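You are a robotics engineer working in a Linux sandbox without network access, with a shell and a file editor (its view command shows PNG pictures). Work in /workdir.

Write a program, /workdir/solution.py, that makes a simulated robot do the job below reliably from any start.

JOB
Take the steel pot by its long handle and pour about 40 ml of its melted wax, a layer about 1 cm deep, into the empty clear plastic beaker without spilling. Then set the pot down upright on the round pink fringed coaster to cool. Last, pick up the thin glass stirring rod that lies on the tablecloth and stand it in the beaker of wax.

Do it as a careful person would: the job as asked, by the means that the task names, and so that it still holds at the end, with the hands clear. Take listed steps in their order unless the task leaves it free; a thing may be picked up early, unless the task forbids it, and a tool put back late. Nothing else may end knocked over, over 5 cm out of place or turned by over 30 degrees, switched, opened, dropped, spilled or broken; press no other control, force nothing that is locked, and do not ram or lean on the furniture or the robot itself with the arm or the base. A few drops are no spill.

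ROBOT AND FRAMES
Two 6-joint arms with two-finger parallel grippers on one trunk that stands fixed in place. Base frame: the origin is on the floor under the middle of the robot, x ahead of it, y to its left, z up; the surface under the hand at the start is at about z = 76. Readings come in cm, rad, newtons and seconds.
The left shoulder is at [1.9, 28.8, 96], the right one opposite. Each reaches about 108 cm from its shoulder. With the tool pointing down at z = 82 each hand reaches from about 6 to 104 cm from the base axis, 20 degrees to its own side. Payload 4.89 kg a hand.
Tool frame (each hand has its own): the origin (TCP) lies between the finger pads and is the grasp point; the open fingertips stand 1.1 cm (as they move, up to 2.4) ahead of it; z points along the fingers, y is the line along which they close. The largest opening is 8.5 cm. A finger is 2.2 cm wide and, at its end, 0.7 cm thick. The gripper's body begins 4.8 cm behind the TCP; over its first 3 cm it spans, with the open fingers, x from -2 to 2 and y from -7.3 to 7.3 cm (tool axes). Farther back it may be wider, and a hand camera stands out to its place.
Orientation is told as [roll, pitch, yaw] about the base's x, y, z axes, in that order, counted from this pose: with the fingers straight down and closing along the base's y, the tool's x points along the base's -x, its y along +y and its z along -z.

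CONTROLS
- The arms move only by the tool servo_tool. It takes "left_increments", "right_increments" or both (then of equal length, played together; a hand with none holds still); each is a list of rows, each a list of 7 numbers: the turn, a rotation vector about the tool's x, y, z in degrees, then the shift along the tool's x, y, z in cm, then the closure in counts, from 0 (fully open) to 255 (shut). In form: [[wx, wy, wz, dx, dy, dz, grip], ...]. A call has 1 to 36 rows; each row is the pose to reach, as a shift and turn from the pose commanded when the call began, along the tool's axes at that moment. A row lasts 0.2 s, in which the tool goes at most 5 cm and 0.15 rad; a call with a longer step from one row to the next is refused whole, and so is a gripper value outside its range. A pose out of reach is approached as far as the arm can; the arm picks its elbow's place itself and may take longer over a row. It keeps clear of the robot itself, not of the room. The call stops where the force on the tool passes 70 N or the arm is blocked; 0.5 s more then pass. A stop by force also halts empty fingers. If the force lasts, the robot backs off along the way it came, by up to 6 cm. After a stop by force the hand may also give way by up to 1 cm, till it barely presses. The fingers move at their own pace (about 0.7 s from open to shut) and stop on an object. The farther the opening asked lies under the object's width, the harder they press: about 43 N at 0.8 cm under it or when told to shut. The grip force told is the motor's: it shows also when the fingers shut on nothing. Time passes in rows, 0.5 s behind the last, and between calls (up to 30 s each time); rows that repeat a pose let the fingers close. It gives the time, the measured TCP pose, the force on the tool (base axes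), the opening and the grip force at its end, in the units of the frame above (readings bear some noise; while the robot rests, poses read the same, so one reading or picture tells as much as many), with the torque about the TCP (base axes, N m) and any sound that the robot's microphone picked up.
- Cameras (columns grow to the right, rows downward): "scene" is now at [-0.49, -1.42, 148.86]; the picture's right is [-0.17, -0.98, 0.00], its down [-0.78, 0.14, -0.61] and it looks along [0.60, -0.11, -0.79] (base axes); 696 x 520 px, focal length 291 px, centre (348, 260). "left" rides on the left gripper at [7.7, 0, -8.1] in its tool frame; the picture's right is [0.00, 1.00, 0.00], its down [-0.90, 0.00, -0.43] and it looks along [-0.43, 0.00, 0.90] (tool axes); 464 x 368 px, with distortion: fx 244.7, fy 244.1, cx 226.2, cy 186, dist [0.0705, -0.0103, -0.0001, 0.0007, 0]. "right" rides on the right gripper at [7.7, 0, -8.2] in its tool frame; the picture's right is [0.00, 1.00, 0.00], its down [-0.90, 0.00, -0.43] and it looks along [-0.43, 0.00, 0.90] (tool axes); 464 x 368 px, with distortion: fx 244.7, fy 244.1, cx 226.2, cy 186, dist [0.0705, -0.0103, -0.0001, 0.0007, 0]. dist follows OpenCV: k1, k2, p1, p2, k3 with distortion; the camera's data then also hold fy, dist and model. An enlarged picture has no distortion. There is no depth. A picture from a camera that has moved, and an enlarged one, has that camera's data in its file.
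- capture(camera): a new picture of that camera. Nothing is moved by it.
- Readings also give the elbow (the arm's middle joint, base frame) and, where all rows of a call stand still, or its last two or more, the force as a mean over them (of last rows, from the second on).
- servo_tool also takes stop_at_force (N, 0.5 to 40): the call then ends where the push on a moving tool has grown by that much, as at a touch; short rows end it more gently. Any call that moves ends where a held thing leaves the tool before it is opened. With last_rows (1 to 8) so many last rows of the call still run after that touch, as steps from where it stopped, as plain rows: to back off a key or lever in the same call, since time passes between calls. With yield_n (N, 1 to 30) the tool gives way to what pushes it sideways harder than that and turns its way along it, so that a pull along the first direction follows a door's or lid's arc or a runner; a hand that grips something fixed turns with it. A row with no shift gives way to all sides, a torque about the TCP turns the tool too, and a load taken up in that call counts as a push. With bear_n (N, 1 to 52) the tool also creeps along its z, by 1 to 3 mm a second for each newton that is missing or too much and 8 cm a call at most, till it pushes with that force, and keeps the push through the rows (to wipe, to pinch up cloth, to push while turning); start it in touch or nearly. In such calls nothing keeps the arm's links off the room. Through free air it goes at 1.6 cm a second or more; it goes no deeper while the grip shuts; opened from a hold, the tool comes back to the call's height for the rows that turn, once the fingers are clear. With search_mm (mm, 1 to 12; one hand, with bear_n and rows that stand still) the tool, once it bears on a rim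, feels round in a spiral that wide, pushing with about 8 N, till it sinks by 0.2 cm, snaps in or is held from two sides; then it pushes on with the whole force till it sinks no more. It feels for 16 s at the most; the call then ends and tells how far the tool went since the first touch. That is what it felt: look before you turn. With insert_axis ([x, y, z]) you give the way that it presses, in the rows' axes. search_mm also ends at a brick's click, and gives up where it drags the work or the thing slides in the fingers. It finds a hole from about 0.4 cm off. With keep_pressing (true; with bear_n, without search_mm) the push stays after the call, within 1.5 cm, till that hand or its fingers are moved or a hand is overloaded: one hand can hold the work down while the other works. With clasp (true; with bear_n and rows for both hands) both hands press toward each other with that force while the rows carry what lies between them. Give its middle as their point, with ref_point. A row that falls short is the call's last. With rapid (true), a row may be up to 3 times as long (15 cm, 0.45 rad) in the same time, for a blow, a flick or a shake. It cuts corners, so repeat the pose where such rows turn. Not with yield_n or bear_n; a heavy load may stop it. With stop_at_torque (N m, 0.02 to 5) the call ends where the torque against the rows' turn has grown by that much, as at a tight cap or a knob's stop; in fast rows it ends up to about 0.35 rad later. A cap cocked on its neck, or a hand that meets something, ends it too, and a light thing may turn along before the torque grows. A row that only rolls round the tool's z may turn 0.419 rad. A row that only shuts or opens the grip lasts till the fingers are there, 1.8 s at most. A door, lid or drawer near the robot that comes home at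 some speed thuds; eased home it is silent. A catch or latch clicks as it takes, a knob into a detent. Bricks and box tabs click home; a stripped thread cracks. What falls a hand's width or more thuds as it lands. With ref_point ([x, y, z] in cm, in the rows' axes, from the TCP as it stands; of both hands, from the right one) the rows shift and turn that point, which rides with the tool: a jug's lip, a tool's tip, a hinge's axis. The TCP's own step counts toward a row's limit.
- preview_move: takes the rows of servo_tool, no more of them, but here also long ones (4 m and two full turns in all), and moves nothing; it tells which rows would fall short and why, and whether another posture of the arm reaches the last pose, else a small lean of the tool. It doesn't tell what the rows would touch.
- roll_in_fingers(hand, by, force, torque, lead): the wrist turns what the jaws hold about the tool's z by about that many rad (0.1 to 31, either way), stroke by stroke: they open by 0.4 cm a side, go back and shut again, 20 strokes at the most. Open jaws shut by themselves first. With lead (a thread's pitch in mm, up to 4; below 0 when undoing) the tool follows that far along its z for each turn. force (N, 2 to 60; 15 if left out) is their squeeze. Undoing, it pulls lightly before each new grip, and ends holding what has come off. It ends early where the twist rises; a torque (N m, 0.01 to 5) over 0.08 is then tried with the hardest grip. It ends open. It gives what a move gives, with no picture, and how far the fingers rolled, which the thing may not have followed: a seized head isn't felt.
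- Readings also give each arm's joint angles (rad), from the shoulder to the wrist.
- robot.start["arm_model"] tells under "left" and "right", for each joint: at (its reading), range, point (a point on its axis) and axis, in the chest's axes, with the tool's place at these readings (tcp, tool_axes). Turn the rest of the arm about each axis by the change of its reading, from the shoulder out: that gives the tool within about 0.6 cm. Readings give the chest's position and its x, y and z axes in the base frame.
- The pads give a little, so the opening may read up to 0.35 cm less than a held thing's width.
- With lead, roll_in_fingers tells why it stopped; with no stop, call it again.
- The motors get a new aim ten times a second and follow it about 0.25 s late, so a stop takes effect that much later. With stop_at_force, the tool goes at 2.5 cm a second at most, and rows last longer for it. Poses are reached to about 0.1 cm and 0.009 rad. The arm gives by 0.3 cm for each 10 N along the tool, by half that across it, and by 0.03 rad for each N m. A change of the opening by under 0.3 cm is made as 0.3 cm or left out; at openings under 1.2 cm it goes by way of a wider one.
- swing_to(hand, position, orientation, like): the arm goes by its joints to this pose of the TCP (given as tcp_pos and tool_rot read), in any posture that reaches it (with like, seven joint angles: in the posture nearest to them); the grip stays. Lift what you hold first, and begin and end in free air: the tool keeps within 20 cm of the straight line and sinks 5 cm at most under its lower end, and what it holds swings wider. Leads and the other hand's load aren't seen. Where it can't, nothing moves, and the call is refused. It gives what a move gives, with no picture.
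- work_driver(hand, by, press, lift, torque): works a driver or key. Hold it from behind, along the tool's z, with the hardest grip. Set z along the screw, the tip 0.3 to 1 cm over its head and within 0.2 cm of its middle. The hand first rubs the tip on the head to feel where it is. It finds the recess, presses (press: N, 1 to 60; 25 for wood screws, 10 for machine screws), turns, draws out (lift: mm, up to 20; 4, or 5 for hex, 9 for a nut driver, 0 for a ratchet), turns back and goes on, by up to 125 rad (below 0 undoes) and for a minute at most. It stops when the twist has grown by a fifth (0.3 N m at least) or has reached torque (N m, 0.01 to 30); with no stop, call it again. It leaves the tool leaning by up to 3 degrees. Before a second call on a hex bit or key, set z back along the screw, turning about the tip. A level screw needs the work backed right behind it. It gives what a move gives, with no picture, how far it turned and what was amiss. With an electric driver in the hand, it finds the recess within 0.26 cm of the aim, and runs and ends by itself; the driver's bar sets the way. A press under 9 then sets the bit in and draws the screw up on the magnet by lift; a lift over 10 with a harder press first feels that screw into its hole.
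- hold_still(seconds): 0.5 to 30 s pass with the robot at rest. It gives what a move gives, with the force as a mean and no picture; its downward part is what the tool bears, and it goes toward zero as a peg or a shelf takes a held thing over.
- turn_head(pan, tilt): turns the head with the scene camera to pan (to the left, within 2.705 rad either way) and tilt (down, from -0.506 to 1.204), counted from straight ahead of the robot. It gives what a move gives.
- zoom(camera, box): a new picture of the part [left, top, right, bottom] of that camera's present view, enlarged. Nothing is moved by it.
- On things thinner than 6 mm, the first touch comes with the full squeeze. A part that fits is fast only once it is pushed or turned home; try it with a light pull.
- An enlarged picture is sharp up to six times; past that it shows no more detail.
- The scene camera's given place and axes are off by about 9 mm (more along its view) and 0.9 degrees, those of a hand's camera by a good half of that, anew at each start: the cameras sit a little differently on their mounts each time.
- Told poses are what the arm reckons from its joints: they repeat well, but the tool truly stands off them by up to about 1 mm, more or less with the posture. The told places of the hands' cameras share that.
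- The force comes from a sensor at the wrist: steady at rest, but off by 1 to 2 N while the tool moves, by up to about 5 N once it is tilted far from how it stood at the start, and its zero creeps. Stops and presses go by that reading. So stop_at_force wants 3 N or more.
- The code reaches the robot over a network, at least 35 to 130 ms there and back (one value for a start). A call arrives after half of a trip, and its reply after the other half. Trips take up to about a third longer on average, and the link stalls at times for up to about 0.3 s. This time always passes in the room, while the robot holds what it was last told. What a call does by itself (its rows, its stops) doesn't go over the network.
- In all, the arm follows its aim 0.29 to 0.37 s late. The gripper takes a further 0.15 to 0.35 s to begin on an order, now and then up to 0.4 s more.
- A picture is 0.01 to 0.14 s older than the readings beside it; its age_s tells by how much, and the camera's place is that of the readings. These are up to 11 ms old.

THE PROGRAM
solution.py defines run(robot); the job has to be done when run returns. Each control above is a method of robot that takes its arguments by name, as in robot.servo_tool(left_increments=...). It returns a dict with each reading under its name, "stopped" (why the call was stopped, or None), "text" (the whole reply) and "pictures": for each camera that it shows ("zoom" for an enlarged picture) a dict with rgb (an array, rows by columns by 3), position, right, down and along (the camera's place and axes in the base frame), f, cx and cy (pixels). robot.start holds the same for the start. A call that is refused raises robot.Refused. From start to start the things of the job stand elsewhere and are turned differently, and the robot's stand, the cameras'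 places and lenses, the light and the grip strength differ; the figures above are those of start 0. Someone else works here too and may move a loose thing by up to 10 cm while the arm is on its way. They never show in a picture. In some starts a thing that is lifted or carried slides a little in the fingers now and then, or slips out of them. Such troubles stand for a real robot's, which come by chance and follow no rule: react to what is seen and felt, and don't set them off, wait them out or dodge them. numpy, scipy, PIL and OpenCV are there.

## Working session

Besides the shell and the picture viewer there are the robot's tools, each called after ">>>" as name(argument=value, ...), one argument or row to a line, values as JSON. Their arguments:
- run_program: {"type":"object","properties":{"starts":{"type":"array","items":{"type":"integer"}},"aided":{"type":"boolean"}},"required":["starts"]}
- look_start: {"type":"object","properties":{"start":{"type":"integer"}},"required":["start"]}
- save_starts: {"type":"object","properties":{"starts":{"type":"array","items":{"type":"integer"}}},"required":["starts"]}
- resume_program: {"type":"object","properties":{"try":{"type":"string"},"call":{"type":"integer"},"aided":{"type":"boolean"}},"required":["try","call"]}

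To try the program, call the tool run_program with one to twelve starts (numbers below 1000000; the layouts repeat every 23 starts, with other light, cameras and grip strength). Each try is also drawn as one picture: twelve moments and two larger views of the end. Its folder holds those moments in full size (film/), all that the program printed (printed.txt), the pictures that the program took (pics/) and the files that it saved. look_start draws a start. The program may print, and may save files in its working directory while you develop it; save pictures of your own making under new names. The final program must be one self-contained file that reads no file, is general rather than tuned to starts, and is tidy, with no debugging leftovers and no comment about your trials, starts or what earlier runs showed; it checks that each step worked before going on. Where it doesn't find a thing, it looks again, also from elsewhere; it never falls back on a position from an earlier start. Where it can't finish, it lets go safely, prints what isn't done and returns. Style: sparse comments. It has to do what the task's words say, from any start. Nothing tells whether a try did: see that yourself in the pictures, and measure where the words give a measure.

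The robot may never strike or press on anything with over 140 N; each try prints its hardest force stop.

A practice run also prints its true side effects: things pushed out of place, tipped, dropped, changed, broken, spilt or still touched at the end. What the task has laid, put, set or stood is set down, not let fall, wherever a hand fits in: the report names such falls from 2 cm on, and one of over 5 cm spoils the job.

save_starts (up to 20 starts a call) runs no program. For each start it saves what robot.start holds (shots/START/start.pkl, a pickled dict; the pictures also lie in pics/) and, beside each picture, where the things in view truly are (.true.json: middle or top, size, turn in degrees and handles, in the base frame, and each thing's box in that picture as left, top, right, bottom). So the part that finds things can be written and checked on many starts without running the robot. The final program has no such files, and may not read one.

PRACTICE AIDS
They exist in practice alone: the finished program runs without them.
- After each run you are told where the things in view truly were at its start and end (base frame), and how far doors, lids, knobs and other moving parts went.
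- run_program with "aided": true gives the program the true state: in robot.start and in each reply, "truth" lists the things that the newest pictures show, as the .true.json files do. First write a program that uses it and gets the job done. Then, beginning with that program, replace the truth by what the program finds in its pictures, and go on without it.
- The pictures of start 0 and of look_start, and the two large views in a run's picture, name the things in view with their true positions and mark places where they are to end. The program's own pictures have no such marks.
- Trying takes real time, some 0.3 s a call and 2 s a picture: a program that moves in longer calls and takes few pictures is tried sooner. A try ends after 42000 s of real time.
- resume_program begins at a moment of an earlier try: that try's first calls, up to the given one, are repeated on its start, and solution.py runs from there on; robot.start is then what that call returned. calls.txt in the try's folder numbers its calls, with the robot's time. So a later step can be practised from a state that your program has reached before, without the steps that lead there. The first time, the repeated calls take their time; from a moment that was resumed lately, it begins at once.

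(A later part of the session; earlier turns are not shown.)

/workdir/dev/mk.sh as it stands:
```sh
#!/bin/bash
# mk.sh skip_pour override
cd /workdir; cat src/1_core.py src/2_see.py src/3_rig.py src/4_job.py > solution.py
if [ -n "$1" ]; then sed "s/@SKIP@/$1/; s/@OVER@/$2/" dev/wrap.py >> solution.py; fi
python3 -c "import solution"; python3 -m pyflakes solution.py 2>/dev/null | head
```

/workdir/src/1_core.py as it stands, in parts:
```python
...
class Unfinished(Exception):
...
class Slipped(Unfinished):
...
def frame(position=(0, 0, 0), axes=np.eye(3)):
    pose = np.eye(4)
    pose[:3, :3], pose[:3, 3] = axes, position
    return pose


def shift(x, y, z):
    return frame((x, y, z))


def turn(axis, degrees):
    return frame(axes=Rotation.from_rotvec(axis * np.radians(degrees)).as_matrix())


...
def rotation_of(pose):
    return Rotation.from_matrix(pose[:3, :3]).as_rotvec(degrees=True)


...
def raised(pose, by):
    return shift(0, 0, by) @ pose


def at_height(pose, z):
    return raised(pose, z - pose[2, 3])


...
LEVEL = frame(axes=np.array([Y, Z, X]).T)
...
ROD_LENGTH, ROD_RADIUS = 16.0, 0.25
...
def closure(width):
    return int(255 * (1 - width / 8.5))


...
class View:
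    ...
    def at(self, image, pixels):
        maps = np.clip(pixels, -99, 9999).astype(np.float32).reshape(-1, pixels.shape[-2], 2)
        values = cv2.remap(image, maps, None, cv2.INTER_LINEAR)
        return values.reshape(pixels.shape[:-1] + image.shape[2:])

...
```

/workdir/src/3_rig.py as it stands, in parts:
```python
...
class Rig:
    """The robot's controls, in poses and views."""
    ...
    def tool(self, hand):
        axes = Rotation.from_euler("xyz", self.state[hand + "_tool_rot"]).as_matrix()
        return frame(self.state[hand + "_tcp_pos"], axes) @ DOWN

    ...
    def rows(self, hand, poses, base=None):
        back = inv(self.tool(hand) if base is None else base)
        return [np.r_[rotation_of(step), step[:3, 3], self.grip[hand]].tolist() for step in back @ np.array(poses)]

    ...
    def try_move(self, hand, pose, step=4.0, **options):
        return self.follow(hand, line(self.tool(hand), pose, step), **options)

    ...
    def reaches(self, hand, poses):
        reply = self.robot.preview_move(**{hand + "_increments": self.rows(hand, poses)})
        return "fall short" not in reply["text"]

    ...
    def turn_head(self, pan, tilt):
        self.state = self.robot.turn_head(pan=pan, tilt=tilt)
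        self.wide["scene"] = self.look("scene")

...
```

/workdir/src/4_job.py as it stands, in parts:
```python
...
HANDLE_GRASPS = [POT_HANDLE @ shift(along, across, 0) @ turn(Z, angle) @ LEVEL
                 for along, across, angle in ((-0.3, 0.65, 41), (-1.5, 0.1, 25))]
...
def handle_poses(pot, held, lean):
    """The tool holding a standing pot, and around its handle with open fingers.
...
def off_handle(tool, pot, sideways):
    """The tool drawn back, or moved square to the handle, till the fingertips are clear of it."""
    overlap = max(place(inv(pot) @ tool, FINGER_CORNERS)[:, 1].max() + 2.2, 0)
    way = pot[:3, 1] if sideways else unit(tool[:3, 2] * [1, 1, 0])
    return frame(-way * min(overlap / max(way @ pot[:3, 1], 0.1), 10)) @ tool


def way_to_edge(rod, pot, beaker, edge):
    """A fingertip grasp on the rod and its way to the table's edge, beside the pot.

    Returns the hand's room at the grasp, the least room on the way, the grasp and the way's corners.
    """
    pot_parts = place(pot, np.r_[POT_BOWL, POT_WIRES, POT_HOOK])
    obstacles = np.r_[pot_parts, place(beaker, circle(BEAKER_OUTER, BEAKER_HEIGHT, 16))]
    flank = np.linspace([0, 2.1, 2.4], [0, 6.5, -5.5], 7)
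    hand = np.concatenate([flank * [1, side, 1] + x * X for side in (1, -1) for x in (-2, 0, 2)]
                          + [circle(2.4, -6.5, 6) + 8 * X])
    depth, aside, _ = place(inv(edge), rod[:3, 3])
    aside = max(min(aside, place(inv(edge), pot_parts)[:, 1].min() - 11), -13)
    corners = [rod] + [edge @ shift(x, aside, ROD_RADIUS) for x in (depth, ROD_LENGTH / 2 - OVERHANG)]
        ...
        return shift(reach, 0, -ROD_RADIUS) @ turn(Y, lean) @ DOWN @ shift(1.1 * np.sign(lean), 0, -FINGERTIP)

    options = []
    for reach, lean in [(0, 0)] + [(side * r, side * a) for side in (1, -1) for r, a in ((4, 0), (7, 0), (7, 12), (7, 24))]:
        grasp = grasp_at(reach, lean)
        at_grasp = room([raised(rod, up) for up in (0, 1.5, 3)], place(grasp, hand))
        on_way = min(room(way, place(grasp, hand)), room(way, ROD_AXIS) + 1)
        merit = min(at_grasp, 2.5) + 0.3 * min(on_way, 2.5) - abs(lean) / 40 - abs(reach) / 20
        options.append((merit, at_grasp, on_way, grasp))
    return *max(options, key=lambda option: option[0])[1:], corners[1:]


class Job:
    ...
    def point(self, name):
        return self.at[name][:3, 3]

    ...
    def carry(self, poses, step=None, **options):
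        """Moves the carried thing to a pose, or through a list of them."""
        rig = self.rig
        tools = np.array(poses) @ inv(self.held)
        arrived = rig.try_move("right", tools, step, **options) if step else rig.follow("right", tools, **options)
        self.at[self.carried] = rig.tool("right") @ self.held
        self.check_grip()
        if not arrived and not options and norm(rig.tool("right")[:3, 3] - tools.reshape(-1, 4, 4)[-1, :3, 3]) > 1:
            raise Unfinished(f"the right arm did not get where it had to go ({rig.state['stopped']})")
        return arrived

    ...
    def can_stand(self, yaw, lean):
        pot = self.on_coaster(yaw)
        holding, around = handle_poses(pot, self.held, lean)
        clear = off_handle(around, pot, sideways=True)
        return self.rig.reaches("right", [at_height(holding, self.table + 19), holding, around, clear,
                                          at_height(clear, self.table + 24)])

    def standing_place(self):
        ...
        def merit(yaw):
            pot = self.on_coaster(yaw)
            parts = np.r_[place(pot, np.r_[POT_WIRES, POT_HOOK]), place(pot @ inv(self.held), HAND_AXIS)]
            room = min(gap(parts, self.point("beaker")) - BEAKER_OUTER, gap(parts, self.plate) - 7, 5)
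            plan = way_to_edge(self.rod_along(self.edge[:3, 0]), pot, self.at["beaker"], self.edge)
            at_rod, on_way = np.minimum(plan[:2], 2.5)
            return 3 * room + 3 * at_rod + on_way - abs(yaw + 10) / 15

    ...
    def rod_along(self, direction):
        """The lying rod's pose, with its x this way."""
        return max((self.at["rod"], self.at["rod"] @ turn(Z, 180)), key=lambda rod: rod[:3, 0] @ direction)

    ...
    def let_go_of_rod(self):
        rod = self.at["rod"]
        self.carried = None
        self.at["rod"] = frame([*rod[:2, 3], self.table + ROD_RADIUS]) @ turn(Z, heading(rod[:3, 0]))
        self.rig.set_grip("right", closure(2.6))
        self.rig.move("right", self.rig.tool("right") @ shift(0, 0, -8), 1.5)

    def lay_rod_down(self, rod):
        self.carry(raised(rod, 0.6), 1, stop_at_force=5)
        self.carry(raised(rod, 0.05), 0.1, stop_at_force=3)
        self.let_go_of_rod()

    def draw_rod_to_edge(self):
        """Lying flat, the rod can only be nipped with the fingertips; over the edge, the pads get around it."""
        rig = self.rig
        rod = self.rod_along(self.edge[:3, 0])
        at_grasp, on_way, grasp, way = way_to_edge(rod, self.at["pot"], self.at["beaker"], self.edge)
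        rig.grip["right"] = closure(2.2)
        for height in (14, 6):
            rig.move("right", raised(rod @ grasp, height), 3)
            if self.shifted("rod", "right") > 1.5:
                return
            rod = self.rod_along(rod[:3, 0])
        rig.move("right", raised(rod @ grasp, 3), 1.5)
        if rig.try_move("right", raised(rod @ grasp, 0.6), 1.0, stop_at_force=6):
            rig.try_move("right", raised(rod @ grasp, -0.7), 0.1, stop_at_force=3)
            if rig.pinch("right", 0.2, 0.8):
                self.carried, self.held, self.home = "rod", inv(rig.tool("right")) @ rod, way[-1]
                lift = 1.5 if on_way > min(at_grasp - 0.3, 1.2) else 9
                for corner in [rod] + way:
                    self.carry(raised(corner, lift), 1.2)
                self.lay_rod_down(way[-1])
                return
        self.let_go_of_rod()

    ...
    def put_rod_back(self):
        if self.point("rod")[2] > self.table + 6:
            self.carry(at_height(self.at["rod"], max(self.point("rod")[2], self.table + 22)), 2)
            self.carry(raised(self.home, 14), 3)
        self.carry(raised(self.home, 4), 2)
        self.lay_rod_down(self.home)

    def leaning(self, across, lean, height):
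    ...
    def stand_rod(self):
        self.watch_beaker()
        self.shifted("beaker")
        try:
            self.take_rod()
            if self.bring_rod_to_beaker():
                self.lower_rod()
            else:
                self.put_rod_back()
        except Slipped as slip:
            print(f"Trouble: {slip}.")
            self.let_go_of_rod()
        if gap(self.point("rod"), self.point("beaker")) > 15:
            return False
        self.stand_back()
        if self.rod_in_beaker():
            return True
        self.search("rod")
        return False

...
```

```bash
cd /workdir && cat /tmp/base.py; echo ------; cat /tmp/x.py | head -40; cat dev/k2.py | head -40
```

```text
"""Pour 40 ml of wax into the beaker, set the pot on the coaster, stand the glass rod in the beaker.

The right hand does the work; the left hand's camera and the head's camera watch it.
Lengths are in cm, angles in degrees, poses are 4 x 4 matrices in the base frame.
"""
import copy

import cv2
import numpy as np
from numpy.linalg import inv, norm
from scipy.ndimage import median_filter
from scipy.optimize import least_squares, minimize
from scipy.spatial.distance import cdist
from scipy.spatial.transform import Rotation

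X, Y, Z = np.eye(3)


class Unfinished(Exception):
    pass


class Slipped(Unfinished):
    pass


def unit(v):
    return v / (norm(v, axis=-1, keepdims=True) + 1e-12)


def frame(position=(0, 0, 0), axes=np.eye(3)):
    pose = np.eye(4)
    pose[:3, :3], pose[:3, 3] = axes, position
    return pose


def shift(x, y, z):
    return frame((x, y, z))


def turn(axis, degrees):
    return frame(axes=Rotation.from_rotvec(axis * np.radians(degrees)).as_matrix())


def offset(v):
    return frame(v[3:], Rotation.from_rotvec(v[:3], degrees=True).as_matrix())


def rotation_of(pose):
    return Rotation.from_matrix(pose[:3, :3]).as_rotvec(degrees=True)


def place(pose, points):
    return points @ pose[:3, :3].T + pose[:3, 3]


def heading(v):
    return np.degrees(np.arctan2(v[1], v[0]))


def tilt_of(pose):
    return np.degrees(np.arccos(np.clip(pose[2, 2], -1, 1)))


def raised(pose, by):
    return shift(0, 0, by) @ pose


def at_height(pose, z):
    return raised(pose, z - pose[2, 3])


def line(start, end, step):
    """Poses from start to end that ease in and out and lie at most `step` apart."""
    way, spin = end[:3, 3] - start[:3, 3], rotation_of(end @ inv(start))
    count = int(np.ceil(1.3 * max(norm(way) / step, norm(spin) / min(7, 2.5 * step), 0.1)))
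    t = np.arange(1, count + 1) / count
    return [frame(start[:3, 3] + s * way, offset(np.r_[s * spin, 0, 0, 0])[:3, :3] @ start[:3, :3])
            for s in t - 0.28 * np.sin(2 * np.pi * t) / (2 * np.pi)]


def gap(points, others):
    """The least distance, seen from above, between two sets of points."""
    return norm(np.reshape(points, (-1, 1, 3))[..., :2] - np.reshape(others, (-1, 3))[:, :2], axis=-1).min()


def circle(radius, z, count):
    a = np.linspace(0, 2 * np.pi, count, endpoint=False)
    return np.c_[radius * np.cos(a), radius * np.sin(a), np.full(count, float(z))]


def grid(box, z, step):
    x, y = np.meshgrid(np.arange(box[0], box[1], step), np.arange(box[2], box[3], step), indexing="ij")
    return np.stack([x, y, np.full_like(x, z)], -1)


def box_around(point, reach):
    return point[0] - reach, point[0] + reach, point[1] - reach, point[1] + reach


def blur(image, sigma):
    return cv2.GaussianBlur(image, (0, 0), sigma)


DOWN = frame(axes=np.diag([-1.0, 1.0, -1.0]))
LEVEL = frame(axes=np.array([Y, Z, X]).T)
WORK_AREA = (26, 102, -46, 38)
OPEN, SHUT = 0, 255
FINGERTIP = 2.4

# The pot's frame: origin under the bowl's middle, x from the handle to the bowl.
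POT_HANDLE = shift(-12.4, 0, 5.76) @ turn(Y, 3.8)
POT_LIP = np.array([0, 6.3, 6.3])
POT_FOOT = 4.5
PLATE_HEIGHT, SLICE_HEIGHT = 7.2, 1.1
BEAKER_HEIGHT, BEAKER_FLOOR, BEAKER_INNER, BEAKER_OUTER = 9.1, 0.4, 3.25, 3.7
COASTER_HEIGHT = 0.4
ROD_LENGTH, ROD_RADIUS = 16.0, 0.25
WAX_DEPTH = 40 / (np.pi * BEAKER_INNER ** 2)


def closure(width):
    return int(255 * (1 - width / 8.5))


# ---------------------------------------------------------------- cameras

class View:
    """A picture and its camera. `fix` corrects the camera's seat on its mount."""

    def __init__(self, picture, camera, fix, hidden=()):
        self.camera, self.rgb = camera, np.ascontiguousarray(picture["rgb"])
        u, _, vt = np.linalg.svd(np.array([picture["right"], picture["down"], picture["along"]], float).T)
        self.told = frame(picture["position"], u @ vt)
        self.focal = np.array([picture["f"], picture.get("fy", picture["f"])], float)
        self.centre = np.array([picture["cx"], picture["cy"]], float) - 0.5
        self.lens = np.array(picture.get("dist", np.zeros(5)), float)
        self.size = np.array(self.rgb.shape[1::-1])
        self.hidden, self.cache = list(hidden), {}
        self.correct(fix)

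    def correct(self, fix):
        pose = self.told @ offset(fix)
        self.position, self.axes = pose[:3, 3], pose[:3, :3]

    def distort(self, n):
        k1, k2, p1, p2 = self.lens[:4]
        x, y = n[..., 0], n[..., 1]
        r2 = np.minimum(x * x + y * y, 3.0)
        s = 1 + k1 * r2 + k2 * r2 * r2
        return np.stack([x * s + 2 * p1 * x * y + p2 * (r2 + 2 * x * x),
                         y * s + 2 * p2 * x * y + p1 * (r2 + 2 * y * y)], -1)

    def project(self, points):
        q = (points - self.position) @ self.axes
        n = q[..., :2] / np.maximum(q[..., 2:], 0.05)
        return (self.distort(n) if self.lens.any() else n) * self.focal + self.centre

    def on_plane(self, pixels, z):
        seen = (pixels - self.centre) / self.focal
        n = seen.copy()
        for _ in range(6):
            n += seen - self.distort(n)
        rays = np.concatenate([n, np.ones_like(n[..., :1])], -1) @ self.axes.T
        return self.position + rays * (z - self.position[2]) / rays[..., 2:]

    def at(self, image, pixels):
        maps = np.clip(pixels, -99, 9999).astype(np.float32).reshape(-1, pixels.shape[-2], 2)
        values = cv2.remap(image, maps, None, cv2.INTER_LINEAR)
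        return values.reshape(pixels.shape[:-1] + image.shape[2:])

    def sample(self, image, points):
        return self.at(image, self.project(points))

    def log(self):
        return np.log(self.rgb.astype(np.float32) + 20)

    def without(self, blocks):
        view = copy.copy(self)
        view.hidden, view.cache = self.hidden + blocks, {}
        return view

    def free(self):
        """1 where neither a hand nor the pot hides the view."""
        mask = np.ones(self.rgb.shape[:2], np.float32)
        for points in self.hidden:
            if ((points - self.position) @ self.axes[:, 2]).min() > 0.5:
                hull = cv2.convexHull(np.clip(self.project(points), -20000, 20000).astype(np.int32))
                cv2.fillConvexPoly(mask, hull, 0)
        return mask

    def edges(self, sigma):
        """The edges' doubled direction, at a strength that saturates, and the free mask."""
        if sigma not in self.cache:
            smooth = blur(self.log(), sigma)
            gx, gy = (cv2.Sobel(smooth, -1, i, 1 - i) * sigma / 8 for i in (1, 0))
            a, b, power = (blur(g.mean(2), 0.5 * sigma) for g in (gx * gx - gy * gy, 2 * gx * gy, gx * gx + gy * gy))
            strength, free = np.sqrt(power + 1e-9), self.free()
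            weight = free / (strength * (strength + 0.005))
            self.cache[sigma] = np.dstack([a * weight, b * weight, free]).astype(np.float32)
        return self.cache[sigma]


def hand_blocks(width):
    """Corner points of blocks that cover the fingers at this opening, the wrist and the camera, in the tool frame."""
    def block(half, corners):
        return np.array([(x, y, z) for x in (-half, half) for y, z in corners])
    gap, tip = width / 2, 2.45 - 1.2 * (width / 8.5) ** 3
    pad = block(1.25, [(gap - 0.15, tip), (gap + 0.9, tip), (gap + 2.2, tip - 4.2), (gap - 0.15, tip - 4.2)])
    link = block(2.0, [(gap + 0.3, tip - 4), (gap + 2.7, tip - 4), (max(6.3, gap + 3.1), -6), (1, -6)])
    wrist = np.r_[circle(4.2, -7, 12), circle(4.2, -29, 12)]
    camera = np.r_[circle(2.4, -7, 8), circle(2.4, -12, 8)] + 8 * X
    return [points * [1, side, 1] for points in (pad, link) for side in (1, -1)] + [wrist, camera]


def cloth_matches(a, b, points, step, reach):
    """Pixels of the two views that show the same patches of the tablecloth."""
    flat, usable = [], []
    for view in (a, b):
        grey = view.sample(view.log().mean(2) * view.free(), points)
        usable.append(cv2.erode((grey > np.log(70)).astype(np.uint8), np.ones((5, 5))))
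        flat.append(blur(grey, 0.8) - blur(grey, 4))
    half, span = int(2.4 / step), int(reach / step)
    both, pairs = half + span, []
    for i in range(both, points.shape[0] - both, 2 * half):
        for j in range(both, points.shape[1] - both, 2 * half):
            patch = np.s_[i - half:i + half + 1, j - half:j + half + 1]
            if usable[0][patch].mean() < 0.97 or usable[1][patch].mean() < 0.9 or flat[0][patch].std() < 0.02:
                continue
            m = cv2.matchTemplate(flat[1][i - both:i + both + 1, j - both:j + both + 1], flat[0][patch],
                                  cv2.TM_CCOEFF_NORMED)
            u, v = np.unravel_index(m.argmax(), m.shape)
            if m[u, v] > 0.75 and 0 < min(u, v) and max(u, v) < 2 * span:
                du, dv = ((c[2] - c[0]) / (4 * c[1] - 2 * c[0] - 2 * c[2] + 1e-9)
                          for c in (m[u - 1:u + 2, v], m[u, v - 1:v + 2]))
                pairs.append([points[i, j], points[i, j] + step * np.array([u + du - span, v + dv - span, 0])])
    pairs = np.reshape(pairs, (-1, 2, 3))
    return a.project(pairs[:, 0]), b.project(pairs[:, 1])


def calibrate(views, box, table):
    """The mount corrections and the table's height that make all views of the cloth agree."""
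    cameras = sorted({view.camera for view in views})
    x = np.r_[np.zeros(6 * len(cameras)), table]

    def fixes(x):
        return dict(zip(cameras, x[:-1].reshape(-1, 6)))

    def gaps(x):
        for view in views:
            view.correct(fixes(x)[view.camera])
        return np.concatenate([(b.project(a.on_plane(pa, x[-1])) - pb).ravel() * 250 / b.focal[0]
                               for a, b, pa, pb in links])

    for step, reach, scales in ((0.25, 5.0, (5, 1)), (0.15, 0.9, (0.3,))):
        points = grid(box, x[-1], step)
        links = [(a, b, *cloth_matches(a, b, points, step, reach)) for i, a in enumerate(views) for b in views[i + 1:]
                 if b.camera != "scene" or a.camera != "scene"]
        links = [link for link in links if len(link[2]) >= 4]
        if {view.camera for link in links for view in link[:2]} != set(cameras):
            return None
        for scale in scales:
            x = least_squares(lambda x: np.r_[gaps(x), 0.3 * x[:-1]], x, loss="cauchy", f_scale=scale, max_nfev=25).x
        error = np.median(np.abs(gaps(x)))
    return (fixes(x), x[-1]) if error < 0.5 else None


# ---------------------------------------------------------------- the robot

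class Rig:
    """The robot's controls, in poses and views."""

    def __init__(self, robot):
        self.robot, self.state = robot, robot.start
        self.grip = {"left": OPEN, "right": OPEN}
        self.fix = {camera: np.zeros(6) for camera in ("left", "right", "scene")}
        self.wide = {camera: self.view(robot.start, camera) for camera in self.fix}
        self.mount = {hand: inv(self.tool(hand)) @ self.wide[hand].told for hand in self.grip}

    def tool(self, hand):
        axes = Rotation.from_euler("xyz", self.state[hand + "_tool_rot"]).as_matrix()
        return frame(self.state[hand + "_tcp_pos"], axes) @ DOWN

    def width(self, hand):
        return self.state[hand + "_grip_width"]

    def view(self, reply, camera):
        hidden = [place(self.tool(hand), block) for hand in self.grip for block in hand_blocks(self.width(hand))]
        pictures = reply["pictures"]
        return View(pictures["zoom" if "zoom" in pictures else camera], camera, self.fix[camera], hidden)

    def look(self, camera):
        return self.view(self.robot.capture(camera=camera), camera)

    def zoom(self, camera, point, radius):
        """An enlarged picture that takes in a ball about the point."""
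        wide = self.wide[camera]
        if camera != "scene":
            wide.told = self.tool(camera) @ self.mount[camera]
        wide.correct(self.fix[camera])
        pixels = wide.project(point + radius * np.r_[np.eye(3), -np.eye(3)])
        half = np.clip((np.ptp(pixels, axis=0) / wide.size).max(), 1 / 6, 1) * wide.size / 2
        middle = np.clip((pixels.min(0) + pixels.max(0)) / 2, half, wide.size - half)
        box = [int(round(v)) for v in np.r_[middle - half, middle + half]]
        return self.view(self.robot.zoom(camera=camera, box=box), camera)

    def rows(self, hand, poses, base=None):
        back = inv(self.tool(hand) if base is None else base)
        return [np.r_[rotation_of(step), step[:3, 3], self.grip[hand]].tolist() for step in back @ np.array(poses)]

    def follow(self, hand, poses, base=None, **options):
        """Goes through the poses, one a row. Returns whether it came to the last."""
        for i in range(0, len(poses), 36):
            rows = self.rows(hand, poses[i:i + 36], poses[i - 1] if i else base)
            self.state = self.robot.servo_tool(**{hand + "_increments": rows}, **options)
            if self.state["stopped"]:
                return False
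        miss = inv(poses[-1]) @ self.tool(hand)
        return norm(miss[:3, 3]) < 1.0 and norm(rotation_of(miss)) < 3

    def try_move(self, hand, pose, step=4.0, **options):
        return self.follow(hand, line(self.tool(hand), pose, step), **options)

    def move(self, hand, pose, step=4.0):
        for _ in range(2):
            if self.try_move(hand, pose, step):
                return
            if self.state["stopped"] and "left the tool" not in self.state["stopped"]:
                break
        raise Unfinished(f"the {hand} arm did not get where it had to go ({self.state['stopped']})")

    def travel(self, hand, pose, height, exact=True):
        """Moves by way of a safe height."""
        now = self.tool(hand)
        if norm(now - pose) < 0.5:
            return
        stops = [at_height(now, height)] if now[2, 3] < height - 1 else []
        stops += [at_height(pose, height)] if pose[2, 3] < height - 1 else []
        for stop in stops + [pose]:
            if exact:
                self.move(hand, stop)
            else:
                self.try_move(hand, stop)

    def reaches(self, hand, poses):
        reply = self.robot.preview_move(**{hand + "_increments": self.rows(hand, poses)})
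        return "fall short" not in reply["text"]

    def set_grip(self, hand, counts):
        self.grip[hand] = counts
        self.state = self.robot.servo_tool(**{hand + "_increments": [[0, 0, 0, 0, 0, 0, counts]]})

    def grip_along(self, hand, pose, width):
        """Opens or shuts the fingers little by little on the way to the pose."""
        now, start = self.tool(hand), self.grip[hand]
        self.grip[hand] = closure(width)
        way, spin = pose[:3, 3] - now[:3, 3], rotation_of(inv(now) @ pose)
        shares = np.linspace(0.1, 1, 10)
        rows = self.rows(hand, [frame(share * way) @ now @ offset(np.r_[share * spin, 0, 0, 0]) for share in shares])
        for row, share in zip(rows, shares):
            row[6] = round(start + share * (self.grip[hand] - start))
        self.state = self.robot.servo_tool(**{hand + "_increments": rows + rows[-1:] * 3})

    def pinch(self, hand, least, most):
        """Shuts the fingers in one go. Returns whether they hold something of this width firmly."""
        self.set_grip(hand, SHUT)
        if self.state[hand + "_grasp_force"] < 12:
            self.set_grip(hand, closure(1.7))
            self.set_grip(hand, SHUT)
        return least < self.width(hand) < most

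    def turn_head(self, pan, tilt):
        self.state = self.robot.turn_head(pan=pan, tilt=tilt)
        self.wide["scene"] = self.look("scene")

    def rest(self, seconds):
        self.state = self.robot.hold_still(seconds=seconds)

    def aimed(self, hand, target, distance, yaw, slant):
        """The tool pose whose camera looks at the target, `slant` from straight down."""
        tool = turn(Z, yaw) @ turn(Y, np.degrees(np.arccos(self.mount[hand][2, 2])) - slant) @ DOWN
        return frame(target - place(tool @ self.mount[hand], distance * Z)) @ tool

    def wrist_over(self):
        """Whether the right wrist is in the posture that suits a level tool."""
        return self.state["right_joint angles"][5] < 0

    def turn_wrist(self, pose, over):
        """Swings the right arm to the pose if its wrist has to change posture."""
        like = np.array(self.state["right_joint angles"])
        if self.wrist_over() != over:
            like[4:] = np.array([like[1] + like[3], 0, 0]) + np.radians([-90, -90, -90] if over else [0, 90, 0])
            angles = Rotation.from_matrix((pose @ DOWN)[:3, :3]).as_euler("xyz")
            self.state = self.robot.swing_to(hand="right", position=pose[:3, 3].tolist(), orientation=angles.tolist(),
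                                             like=like.tolist())


------
def run(robot):
    robot.start['pictures']={c:robot.capture(camera=c)['pictures'][c] for c in ('left','right','scene')}
    rig=Rig(robot); rig.grip['right']=closure(3)
    g=shift(76.8,-5.5-3.3,84.6)@DOWN
    rig.move('right',raised(g,15)); rig.move('right',g,1); rig.set_grip('right',SHUT); print(rig.width('right'))
    rig.move('right',raised(g,16),1.5)
    rig.move('right',shift(66,-30,112)@DOWN,2)
    for a in (40,80,110,135):
        print(rig.try_move('right',shift(66,-30,112+a/8)@turn(Y,-a)@turn(Z,0)@DOWN,2),rig.width('right'),rig.state['right_tool_rot'],rig.state['stopped'])
    rig.rest(15); robot.capture(camera='scene'); robot.capture(camera='right')
import sys,pickle; sys.path.insert(0,'dev')
exec(open('src/1_core.py').read())
from kin import Chain
np.set_printoptions(precision=2,suppress=True,linewidth=160)
s=pickle.load(open('shots/0/start.pkl','rb')); ch=Chain(s,'right')
LEVEL=frame(axes=np.array([[0,0,1.],[1,0,0],[0,1,0]]))   # z forward, x left, y up
def G(psi): return shift(-14,0,5.87)@turn(Z,psi)@LEVEL@shift(0,0,-.5)
pot=shift(83,11,83.2)@turn(Z,-19)
for j5 in (-1.57,1.57):
  for j4 in (-0.5,0.5,2.5,3.5):
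    for j6 in (-1.57,1.57):
        T=pot@G(55); q=ch.inverse(T[:3,3],T[:3,:3],[0.5,0.5,0,1.5,j4,j5,j6])
        if q is not None: print(j4,j5,j6,q,ch.forward(q)[2][4:,2])
```

```bash
cd /workdir && cat > /tmp/x.py <<'EOF'
def run(robot):
    robot.start['pictures']={c:robot.capture(camera=c)['pictures'][c] for c in ('left','right','scene')}
    rig=Rig(robot); rig.grip['right']=closure(4.5)
    T=rig.tool('right'); print(T.round(2).tolist(), rig.state['right_joint angles'], rig.state['right_elbow'])
    for d in ([-0.3,-1.5,0],[-0.6,-3,0],[-0.8,-4.4,0],[-1.2,-6,0]):
        r=robot.preview_move(right_increments=rig.rows('right',[shift(*d)@T])); print(d,r['text'][:330])
    print(rig.try_move('right',shift(-0.8,-4.4,0)@T,1.2), rig.state['text'][:900])
    robot.turn_head(pan=-0.9,tilt=1.2); robot.capture(camera='scene')
EOF
cat src/1_core.py src/3_rig.py /tmp/x.py > solution.py
```

```text
(no output)
```

>>> resume_program(
  try="026_start34",
  call=158,
)

```text
start 34: the program ran to its end; ended at 194 s after 10 calls; force stops 0; side effects: none; picture: runs/027_start34/film.png
truly, at the start (base frame, cm): melting pot middle [78.2, 17.4, 86.4], turned -109.0 degrees; plastic beaker middle [76.8, -0.5, 81.6], turned -132.0 degrees; fringed coaster middle [37.7, 1.8, 76.2], turned -6.0 degrees; glass stirring rod middle [43.0, -18.0, 76.2], turned -90.0 degrees; wax beaker top [76.8, -0.5, 77.5], turned -132.0 degrees; power strip switch middle [61.9, 31.2, 79.0], turned to 12.0 degrees (shut -12.0, open 12.0); paper tissue middle [68.1, -16.4, 76.7], its own corners [[68.5, -11.4, 76.6], [68.1, -11.4, 76.6], [68.1, -11.4, 76.7], [68.5, -11.5, 76.7]], 29% lying open; paper tissue middle [67.4, -15.2, 76.5], its own corners [[68.8, -10.4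, 76.2], [68.4, -10.4, 76.2], [68.4, -10.4, 76.3], [68.8, -10.5, 76.4]], 28% lying open; paper tissue middle [67.3, -13.7, 76.2], its own corners [[69.5, -9.2, 76.0], [69.1, -9.1, 76.1], [69.0, -9.1, 76.1], [69.4, -9.3, 76.2]], 29% lying open; empty tealight tin middle [77.5, 35.6, 86.8], turned -93.0 degrees; empty tealight tin middle [74.9, 42.8, 87.0], turned -107.0 degrees
truly, at the end (base frame, cm): melting pot middle [33.4, 3.1, 79.6], turned -105.0 degrees; plastic beaker middle [76.8, -0.5, 81.6], turned -132.0 degrees; fringed coaster middle [37.7, 1.8, 76.2], turned -6.0 degrees; glass stirring rod middle [43.0, -18.0, 76.2], turned -90.0 degrees; wax beaker top [76.8, -0.5, 77.5], turned -132.0 degrees; power strip switch middle [61.9, 31.2, 79.0], turned to 12.0 degrees (shut -12.0, open 12.0); power strip middle [66.3, 31.3, 77.4], turned -90.0 degrees; hot plate cord middle [63.8, 25.7, 74.9]; hot plate plug middle [70.0, 31.3, 79.0], turned -90.0 degrees
truly, parts that move: power strip switch turns from -12 (shut) to 12 (open) degrees: 12 at the start, 12 to 12 on the way, 12 at the end; heat dial turns from 0 (shut) to 180 (open) degrees: 0 at the start, 0 to 0 on the way, 0 at the end
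[[-0.48, 0.23, 0.85, 25.73], [0.88, 0.11, 0.46, 4.44], [0.02, 0.97, -0.26, 83.03], [0.0, 0.0, 0.0, 1.0]] [1.203, 0.461, 0.0, 2.234, 0.789, -2.244, -1.339] [12.1, -24.1, 134.1]
[-0.3, -1.5, 0] every row is in reach
[-0.6, -3, 0] right hand would fall short: row 1 (row 1: the arm would meet the robot's body; short by 0.8 cm and 0.0 rad; no clear posture reaches the last pose from here; it does with the tool turned by [-0.122, 0.227, 0.0] rad about the base axes)
[-0.8, -4.4, 0] right hand would fall short: row 1 (row 1: the arm would meet the robot's body; short by 2.0 cm and 0.0 rad; no clear posture reaches the last pose from here; it does with the tool turned by [-0.122, 0.227, 0.0] rad about the base axes)
[-1.2, -6, 0] right hand would fall short: row 1 (row 1: the arm would meet the robot's body; short by 3.8 cm and 0.0 rad; no clear posture reaches the last pose from here; it does with the tool turned by [-0.122, 0.227, 0.0] rad about the base axes)
False time_s: 191.8
left_tcp_pos: [38.41, 28.45, 103.88]
left_tool_rot: [0.007, -0.499, -1.605]
left_wrist_force: [-1.6, 1.1, 1.2]
left_ft_torque: [-0.02, -0.18, 0.13]
left_grip_width: 8.53
left_grasp_force: 0.1
left_joint angles: [-0.361, -0.45, 0.0, 2.204, 1.555, 1.11, -2.012]
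left_elbow: [-11.1, 34.8, 134.29]
right_tcp_pos: [25.3, 2.04, 83.04]
right_tool_rot: [1.311, 0.019, -1.075]
right_wrist_force: [-0.7, -1.2, 0.9]
right_ft_torque: [0.05, 0.1, 0.08]
right_grip_width: 4.5
right_grasp_force: 0.0
right_joint angles: [1.187, 0.428, 0.0, 2.306, 0.831, -2.229, -1.344]
right_elbow: [11.9, -25.4, 134.71]
right hand out of reach, approached as far as the arm can: row 4 (row 4: the arm would meet the robot's body; short by 1.3 cm and 0.0 rad)
right joints allow a turn about the tool's z of: [0.0, -0.524]
chest position: [0.01, -0.0, 95.98]
chest axes: [[1.0, 0.0, 0.0], [0.0, 1.0, 0.0], [0.0, 0.0,
```

```bash
cd /workdir && cat > /tmp/x.py <<'EOF'
def run(robot):
    robot.start['pictures']={c:robot.capture(camera=c)['pictures'][c] for c in ('left','right','scene')}
    rig=Rig(robot); rig.grip['right']=closure(4.5)
    T=rig.tool('right'); pot=shift(37.7,1.7,76.3)@turn(Z,-10)@shift(0.5,0,0)
    held=inv(HANDLE_GRASPS[0])
    holding, around = handle_poses(pot, held, 10); clear = off_handle(around, pot, sideways=True)
    print(T[:3,3].round(2), around[:3,3].round(2), clear[:3,3].round(2), rotation_of(around@inv(T)).round(1), off_handle(T,pot,True)[:3,3].round(2))
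    for name,ps in (('all',[at_height(holding, 95), holding, around, clear, at_height(clear, 100)]),('clear',[clear]),('two',[around,clear]),('up',[around,clear,at_height(clear,100)])):
        r=robot.preview_move(right_increments=rig.rows('right',ps)); print(name,r['text'][:300])
    import pickle; out=[]
    for h in (10,20,30,40,50,60,70):
        row=''
        for lean in (12,18,24):
            for y in (0,):
                lo,hi=10.,40.
                for _ in range(5):
                    m=(lo+hi)/2; P=shift(m,y,83)@turn(Z,h)@turn(Y,lean)@LEVEL
                    ok=rig.reaches('right',[shift(40,y,83)@turn(Z,h)@turn(Y,lean)@LEVEL,P])
                    lo,hi=(lo,m) if ok else (m,hi)
                row+=f' {hi:.0f}'
        print('heading',h,'least x by lean',row)
EOF
cat src/1_core.py src/2_see.py src/3_rig.py src/4_job.py /tmp/x.py > solution.py
```

```text
(no output)
```

>>> resume_program(
  try="026_start34",
  call=158,
)

```text
start 34: the program ran to its end; ended at 196 s after 112 calls; force stops 0; side effects: none; picture: runs/028_start34/film.png
truly, at the start (base frame, cm): melting pot middle [78.2, 17.4, 86.4], turned -109.0 degrees; plastic beaker middle [76.8, -0.5, 81.6], turned -132.0 degrees; fringed coaster middle [37.7, 1.8, 76.2], turned -6.0 degrees; glass stirring rod middle [43.0, -18.0, 76.2], turned -90.0 degrees; wax beaker top [76.8, -0.5, 77.5], turned -132.0 degrees; power strip switch middle [61.9, 31.2, 79.0], turned to 12.0 degrees (shut -12.0, open 12.0); paper tissue middle [68.1, -16.4, 76.7], its own corners [[68.5, -11.4, 76.6], [68.1, -11.4, 76.6], [68.1, -11.4, 76.7], [68.5, -11.5, 76.7]], 29% lying open; paper tissue middle [67.4, -15.2, 76.5], its own corners [[68.8, -10.4, 76.2], [68.4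, -10.4, 76.2], [68.4, -10.4, 76.3], [68.8, -10.5, 76.4]], 28% lying open; paper tissue middle [67.3, -13.7, 76.2], its own corners [[69.5, -9.2, 76.0], [69.1, -9.1, 76.1], [69.0, -9.1, 76.1], [69.4, -9.3, 76.2]], 29% lying open; empty tealight tin middle [77.5, 35.6, 86.8], turned -93.0 degrees; empty tealight tin middle [74.9, 42.8, 87.0], turned -107.0 degrees
truly, at the end (base frame, cm): melting pot middle [33.4, 3.1, 79.6], turned -105.0 degrees; plastic beaker middle [76.8, -0.5, 81.6], turned -132.0 degrees; fringed coaster middle [37.7, 1.8, 76.2], turned -6.0 degrees; glass stirring rod middle [43.0, -18.0, 76.2], turned -90.0 degrees; wax beaker top [76.8, -0.5, 77.5], turned -132.0 degrees; power strip switch middle [61.9, 31.2, 79.0], turned to 12.0 degrees (shut -12.0, open 12.0); power strip middle [66.3, 31.3, 77.4], turned -90.0 degrees; hot plate cord middle [63.8, 25.7, 74.9]; hot plate plug middle [70.0, 31.3, 79.0], turned -90.0 degrees; empty tealight tin middle [74.9, 42.8, 87.0], turned -107.0 degrees; empty tealight tin middle [75.0, 39.6, 85.5], turned -90.0 degrees; empty tealight tin middle [77.5, 35.6, 86.8], turned -93.0 degrees
truly, parts that move: power strip switch turns from -12 (shut) to 12 (open) degrees: 12 at the start, 12 to 12 on the way, 12 at the end
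[25.73  4.44 83.03] [25.8   4.46 83.08] [24.89 -0.68 83.08] [ 2.2 -1.1  2. ] [24.84 -0.61 83.03]
all right hand would fall short: row 4, 5 (row 4: the arm would meet the robot's body; short by 1.1 cm and 0.0 rad; another posture of the arm reaches the last pose)
clear right hand would fall short: row 1 (row 1: the arm would meet the robot's body; short by 1.5 cm and 0.017 rad; no clear posture reaches the last pose from here; it does with the tool turned by [-0.14, 0.227, 0.017] rad about the base axes)
two right hand would fall short: row 2 (row 2: the arm would meet the robot's body; short by 1.1 cm and 0.0 rad; no clear posture reaches the last pose from here; it does with the tool turned by [-0.14, 0.227, 0.017] rad about the base axes)
up right hand would fall short: row 2, 3 (row 2: the arm would meet the robot's body; short by 1.1 cm and 0.0 rad; another posture of the arm reaches the last pose)
heading 10 least x by lean  26 26 26
heading 20 least x by lean  26 26 26
heading 30 least x by lean  25 26 26
heading 40 least x by lean  24 25 25
heading 50 least x by lean  23 24 23
heading 60 least x by lean  22 22 22
heading 70 least x by lean  21 21 21
```

```bash
cd /workdir && cat > /tmp/x.py <<'EOF'
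def run(robot):
    robot.start['pictures']={c:robot.capture(camera=c)['pictures'][c] for c in ('left','right','scene')}
    rig=Rig(robot)
    T=frame([25.73,4.44,83.03],Rotation.from_matrix([[-0.48, 0.23, 0.85], [0.88, 0.11, 0.46], [0.02, 0.97, -0.26]]).as_matrix())
    C=frame([24.84,-0.61,83.03],T[:3,:3])
    print(rig.tool('right')[:3,3], rig.state['right_joint angles'])
    for g in (255,120):
        rig.grip['right']=g
        for name,ps in (('all',[at_height(T, 95), T,T, C, at_height(C, 100)]),('clear',[C]),('two',[T,C]),('far',[T,C,shift(0,-3,0)@C])):
            r=robot.preview_move(right_increments=rig.rows('right',ps)); print(g,name,r['text'][:140])
EOF
cat src/1_core.py src/2_see.py src/3_rig.py src/4_job.py /tmp/x.py > solution.py
```

```text
(no output)
```

>>> resume_program(
  try="026_start34",
  call=154,
)

```text
start 34: the program ran to its end; ended at 184 s after 11 calls; force stops 0; side effects: melting pot is still touched; picture: runs/029_start34/film.png
truly, at the start (base frame, cm): melting pot middle [78.2, 17.4, 86.4], turned -109.0 degrees; plastic beaker middle [76.8, -0.5, 81.6], turned -132.0 degrees; fringed coaster middle [37.7, 1.8, 76.2], turned -6.0 degrees; glass stirring rod middle [43.0, -18.0, 76.2], turned -90.0 degrees; wax beaker top [76.8, -0.5, 77.5], turned -132.0 degrees; power strip switch middle [61.9, 31.2, 79.0], turned to 12.0 degrees (shut -12.0, open 12.0); paper tissue middle [68.1, -16.4, 76.7], its own corners [[68.5, -11.4, 76.6], [68.1, -11.4, 76.6], [68.1, -11.4, 76.7], [68.5, -11.5, 76.7]], 29% lying open; paper tissue middle [67.4, -15.2, 76.5], its own corners [[68.8, -10.4, 76.2], [68.4, -10.4, 76.2], [68.4, -10.4, 76.3], [68.8, -10.5, 76.4]], 28% lying open; paper tissue middle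 [67.3, -13.7, 76.2], its own corners [[69.5, -9.2, 76.0], [69.1, -9.1, 76.1], [69.0, -9.1, 76.1], [69.4, -9.3, 76.2]], 29% lying open; empty tealight tin middle [77.5, 35.6, 86.8], turned -93.0 degrees; empty tealight tin middle [74.9, 42.8, 87.0], turned -107.0 degrees
truly, at the end (base frame, cm): melting pot middle [34.0, 2.7, 84.8], turned -100.0 degrees; plastic beaker middle [76.8, -0.5, 81.6], turned -132.0 degrees; fringed coaster middle [37.7, 1.8, 76.2], turned -6.0 degrees; wax beaker top [76.8, -0.5, 77.5], turned -132.0 degrees; power strip switch middle [61.9, 31.2, 79.0], turned to 12.0 degrees (shut -12.0, open 12.0); power strip middle [66.3, 31.3, 77.4], turned -90.0 degrees; hot plate cord middle [63.8, 25.7, 74.9]; hot plate plug middle [70.0, 31.3, 79.0], turned -90.0 degrees; empty tealight tin middle [74.9, 42.8, 87.0], turned -107.0 degrees; empty tealight tin middle [75.0, 39.6, 85.5], turned -90.0 degrees; empty tealight tin middle [77.5, 35.6, 86.8], turned -93.0 degrees
truly, parts that move: power strip switch turns from -12 (shut) to 12 (open) degrees: 12 at the start, 12 to 12 on the way, 12 at the end; heat dial turns from 0 (shut) to 180 (open) degrees: 0 at the start, 0 to 0 on the way, 0 at the end
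[26.77  5.   88.27] [1.18, 0.337, 0.0, 2.201, 0.644, -2.225, -1.349]
255 all every row is in reach
255 clear every row is in reach
255 two every row is in reach
255 far every row is in reach
120 all every row is in reach
120 clear every row is in reach
120 two every row is in reach
120 far every row is in reach
```

```bash
cd /workdir && cat > /tmp/x.py <<'EOF'
def run(robot):
    robot.start['pictures']={c:robot.capture(camera=c)['pictures'][c] for c in ('left','right','scene')}
    rig=Rig(robot); rig.grip['right']=255
    def table(tag):
        for h,y,z in ((10,0,83),(30,0,83),(30,0,90),(30,0,100),(30,-10,83),(30,10,83),(60,0,83)):
            lo,hi=0.,40.; why=''
            for _ in range(6):
                m=(lo+hi)/2; P=shift(m,y,z)@turn(Z,h)@turn(Y,14)@LEVEL
                t=robot.preview_move(right_increments=rig.rows('right',[shift(40,y,z)@turn(Z,h)@turn(Y,14)@LEVEL,P]))['text']
                ok='fall short' not in t; why=why if ok else t[42:85]
                lo,hi=(lo,m) if ok else (m,hi)
            print(tag,h,y,z,'least x',round(hi,1),why)
    table('held')
    rig.turn_head(-1.2,1.2)
EOF
cat src/1_core.py src/2_see.py src/3_rig.py src/4_job.py /tmp/x.py > solution.py
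```

```text
(no output)
```

>>> resume_program(
  try="026_start34",
  call=154,
)

```text
start 34: the program ran to its end; ended at 187 s after 47 calls; force stops 0; side effects: melting pot is still touched; picture: runs/030_start34/film.png
truly, at the start (base frame, cm): melting pot middle [78.2, 17.4, 86.4], turned -109.0 degrees; plastic beaker middle [76.8, -0.5, 81.6], turned -132.0 degrees; fringed coaster middle [37.7, 1.8, 76.2], turned -6.0 degrees; glass stirring rod middle [43.0, -18.0, 76.2], turned -90.0 degrees; wax beaker top [76.8, -0.5, 77.5], turned -132.0 degrees; power strip switch middle [61.9, 31.2, 79.0], turned to 12.0 degrees (shut -12.0, open 12.0); paper tissue middle [68.1, -16.4, 76.7], its own corners [[68.5, -11.4, 76.6], [68.1, -11.4, 76.6], [68.1, -11.4, 76.7], [68.5, -11.5, 76.7]], 29% lying open; paper tissue middle [67.4, -15.2, 76.5], its own corners [[68.8, -10.4, 76.2], [68.4, -10.4, 76.2], [68.4, -10.4, 76.3], [68.8, -10.5, 76.4]], 28% lying open; paper tissue middle [67.3, -13.7, 76.2], its own corners [[69.5, -9.2, 76.0], [69.1, -9.1, 76.1], [69.0, -9.1, 76.1], [69.4, -9.3, 76.2]], 29% lying open; empty tealight tin middle [77.5, 35.6, 86.8], turned -93.0 degrees; empty tealight tin middle [74.9, 42.8, 87.0], turned -107.0 degrees
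truly, at the end (base frame, cm): melting pot middle [34.0, 2.7, 84.8], turned -100.0 degrees; plastic beaker middle [76.8, -0.5, 81.6], turned -132.0 degrees; fringed coaster middle [37.7, 1.8, 76.2], turned -6.0 degrees; wax beaker top [76.8, -0.5, 77.5], turned -132.0 degrees; power strip switch middle [61.9, 31.2, 79.0], turned to 12.0 degrees (shut -12.0, open 12.0); power strip middle [66.3, 31.3, 77.4], turned -90.0 degrees; hot plate cord middle [63.8, 25.7, 74.9]; hot plate plug middle [70.0, 31.3, 79.0], turned -90.0 degrees
truly, parts that move: power strip switch turns from -12 (shut) to 12 (open) degrees: 12 at the start, 12 to 12 on the way, 12 at the end
held 10 0 83 least x 25.0  the arm would meet the robot's body; short
held 30 0 83 least x 24.4  the arm would meet the robot's body; short
held 30 0 90 least x 14.4  the arm would meet the robot's body; short
held 30 0 100 least x 14.4  the arm would meet the robot's body; short
held 30 -10 83 least x 24.4  the arm would meet the robot's body; short
held 30 10 83 least x 24.4  the arm would meet the robot's body; short
held 60 0 83 least x 21.9  the arm would meet the robot's body; short
```

```bash
cd /workdir && python3 - <<'EOF'
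def sub(path, old, new):
    s=open(path).read(); assert s.count(old)==1,(path,old,s.count(old)); open(path,'w').write(s.replace(old,new))
core='src/1_core.py'; rig='src/3_rig.py'; job='src/4_job.py'
sub(core,'''class Slipped(Unfinished):
    pass
''','''class Slipped(Unfinished):
    pass


class OutOfReach(Unfinished):
    pass
''')
sub(rig,'''        raise Unfinished(f"the {hand} arm did not get where it had to go ({self.state['stopped']})")
''','''        raise self.shortfall(hand)

    def shortfall(self, hand):
        if self.state["stopped"]:
            return Unfinished(f"the {hand} arm met something ({self.state['stopped']})")
        return OutOfReach(f"the {hand} arm did not reach far enough")
''')
sub(job,'''            raise Unfinished(f"the right arm did not get where it had to go ({rig.state['stopped']})")
''','''            raise rig.shortfall("right")
''')
sub(job,'''def way_to_edge(rod, pot, beaker, edge):
    """A fingertip grasp on the rod and its way to the table's edge, beside the pot.

    Returns the hand's room at the grasp, the least room on the way, the grasp and the way's corners.
    """''','''def way_to_edge(rod, pot, beaker, edge):
    """The corners of the rod's way to the table's edge beside the pot, and fingertip grasps for it, the best first.

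    Each grasp comes with the hand's room at the start and the least room on the way.
    """''')
sub(job,'''        options.append((merit, at_grasp, on_way, grasp))
    return *max(options, key=lambda option: option[0])[1:], corners[1:]
''','''        options.append((merit, grasp, at_grasp, on_way))
    return corners[1:], [option[1:] for option in sorted(options, key=lambda option: -option[0])]
''')
sub(job,'''            plan = way_to_edge(self.rod_along(self.edge[:3, 0]), pot, self.at["beaker"], self.edge)
            at_rod, on_way = np.minimum(plan[:2], 2.5)
''','''            _, grasps = way_to_edge(self.rod_along(self.edge[:3, 0]), pot, self.at["beaker"], self.edge)
            at_rod, on_way = np.minimum(grasps[0][1:], 2.5)
''')
sub(job,'''        at_grasp, on_way, grasp, way = way_to_edge(rod, self.at["pot"], self.at["beaker"], self.edge)
''','''        way, grasps = way_to_edge(rod, self.at["pot"], self.at["beaker"], self.edge)
        grasp, at_grasp, on_way = next((one for one in grasps if rig.has_room("right", [rod @ one[0]])), grasps[0])
        for _ in range(4):
            if not rig.has_room("right", [way[-1] @ grasp]):
                way[-1] = way[-1] @ shift(3, 0, 0)
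''')
sub(rig,'''    def set_grip(self''','''    def has_room(self, hand, poses):
        """Whether the poses are in reach, with some room to spare from the robot's own body."""
        return self.reaches(hand, poses + [shift(-2, 0, 0) @ pose for pose in poses[::-1]])

    def set_grip(self''')
sub(job,'''        return self.rig.reaches("right", [at_height(holding, self.table + 19), holding, around, clear,
                                          at_height(clear, self.table + 24)])
''','''        return self.rig.has_room("right", [at_height(holding, self.table + 19), holding, around, clear,
                                           at_height(clear, self.table + 24)])
''')
sub(job,'''        if self.point("rod")[2] > self.table + 6:
            self.carry(at_height(self.at["rod"], max(self.point("rod")[2], self.table + 22)), 2)
            self.carry(raised(self.home, 14), 3)
        self.carry(raised(self.home, 4), 2)
        self.lay_rod_down(self.home)
''','''        if self.point("rod")[2] < self.table + 3:
            self.lay_rod_down(at_height(self.at["rod"], self.table + ROD_RADIUS))
            return
        self.carry(at_height(self.at["rod"], max(self.point("rod")[2], self.table + 22)), 2)
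        self.carry(raised(self.home, 14), 3)
        self.carry(raised(self.home, 4), 2)
        self.lay_rod_down(self.home)
''')
sub(job,'''        except Slipped as slip:
            print(f"Trouble: {slip}.")
            self.let_go_of_rod()
''','''        except (Slipped, OutOfReach) as trouble:
            print(f"Trouble: {trouble}.")
            self.put_rod_back() if self.carried else self.let_go_of_rod()
''')
EOF
grep -n "self.home" src/4_job.py; dev/mk.sh 1 0
```

```text
74:        self.carried = self.held = self.home = self.plate = self.edge = None
279:                    self.carried, self.held, self.home = "pot", held, home
307:        self.watch(place(self.home, np.array([-7, 0, 6])))
308:        self.carry(at_height(self.home, self.carrying_height()), 1.5)
310:        self.release_pot(self.home, self.lean_at(self.home))
492:                self.carried, self.held, self.home = "rod", inv(rig.tool("right")) @ rod, way[-1]
518:            self.carried, self.held, self.home = "rod", inv(rig.tool("right")) @ rod, rod
540:        self.carry(raised(self.home, 14), 3)
541:        self.carry(raised(self.home, 4), 2)
542:        self.lay_rod_down(self.home)
```

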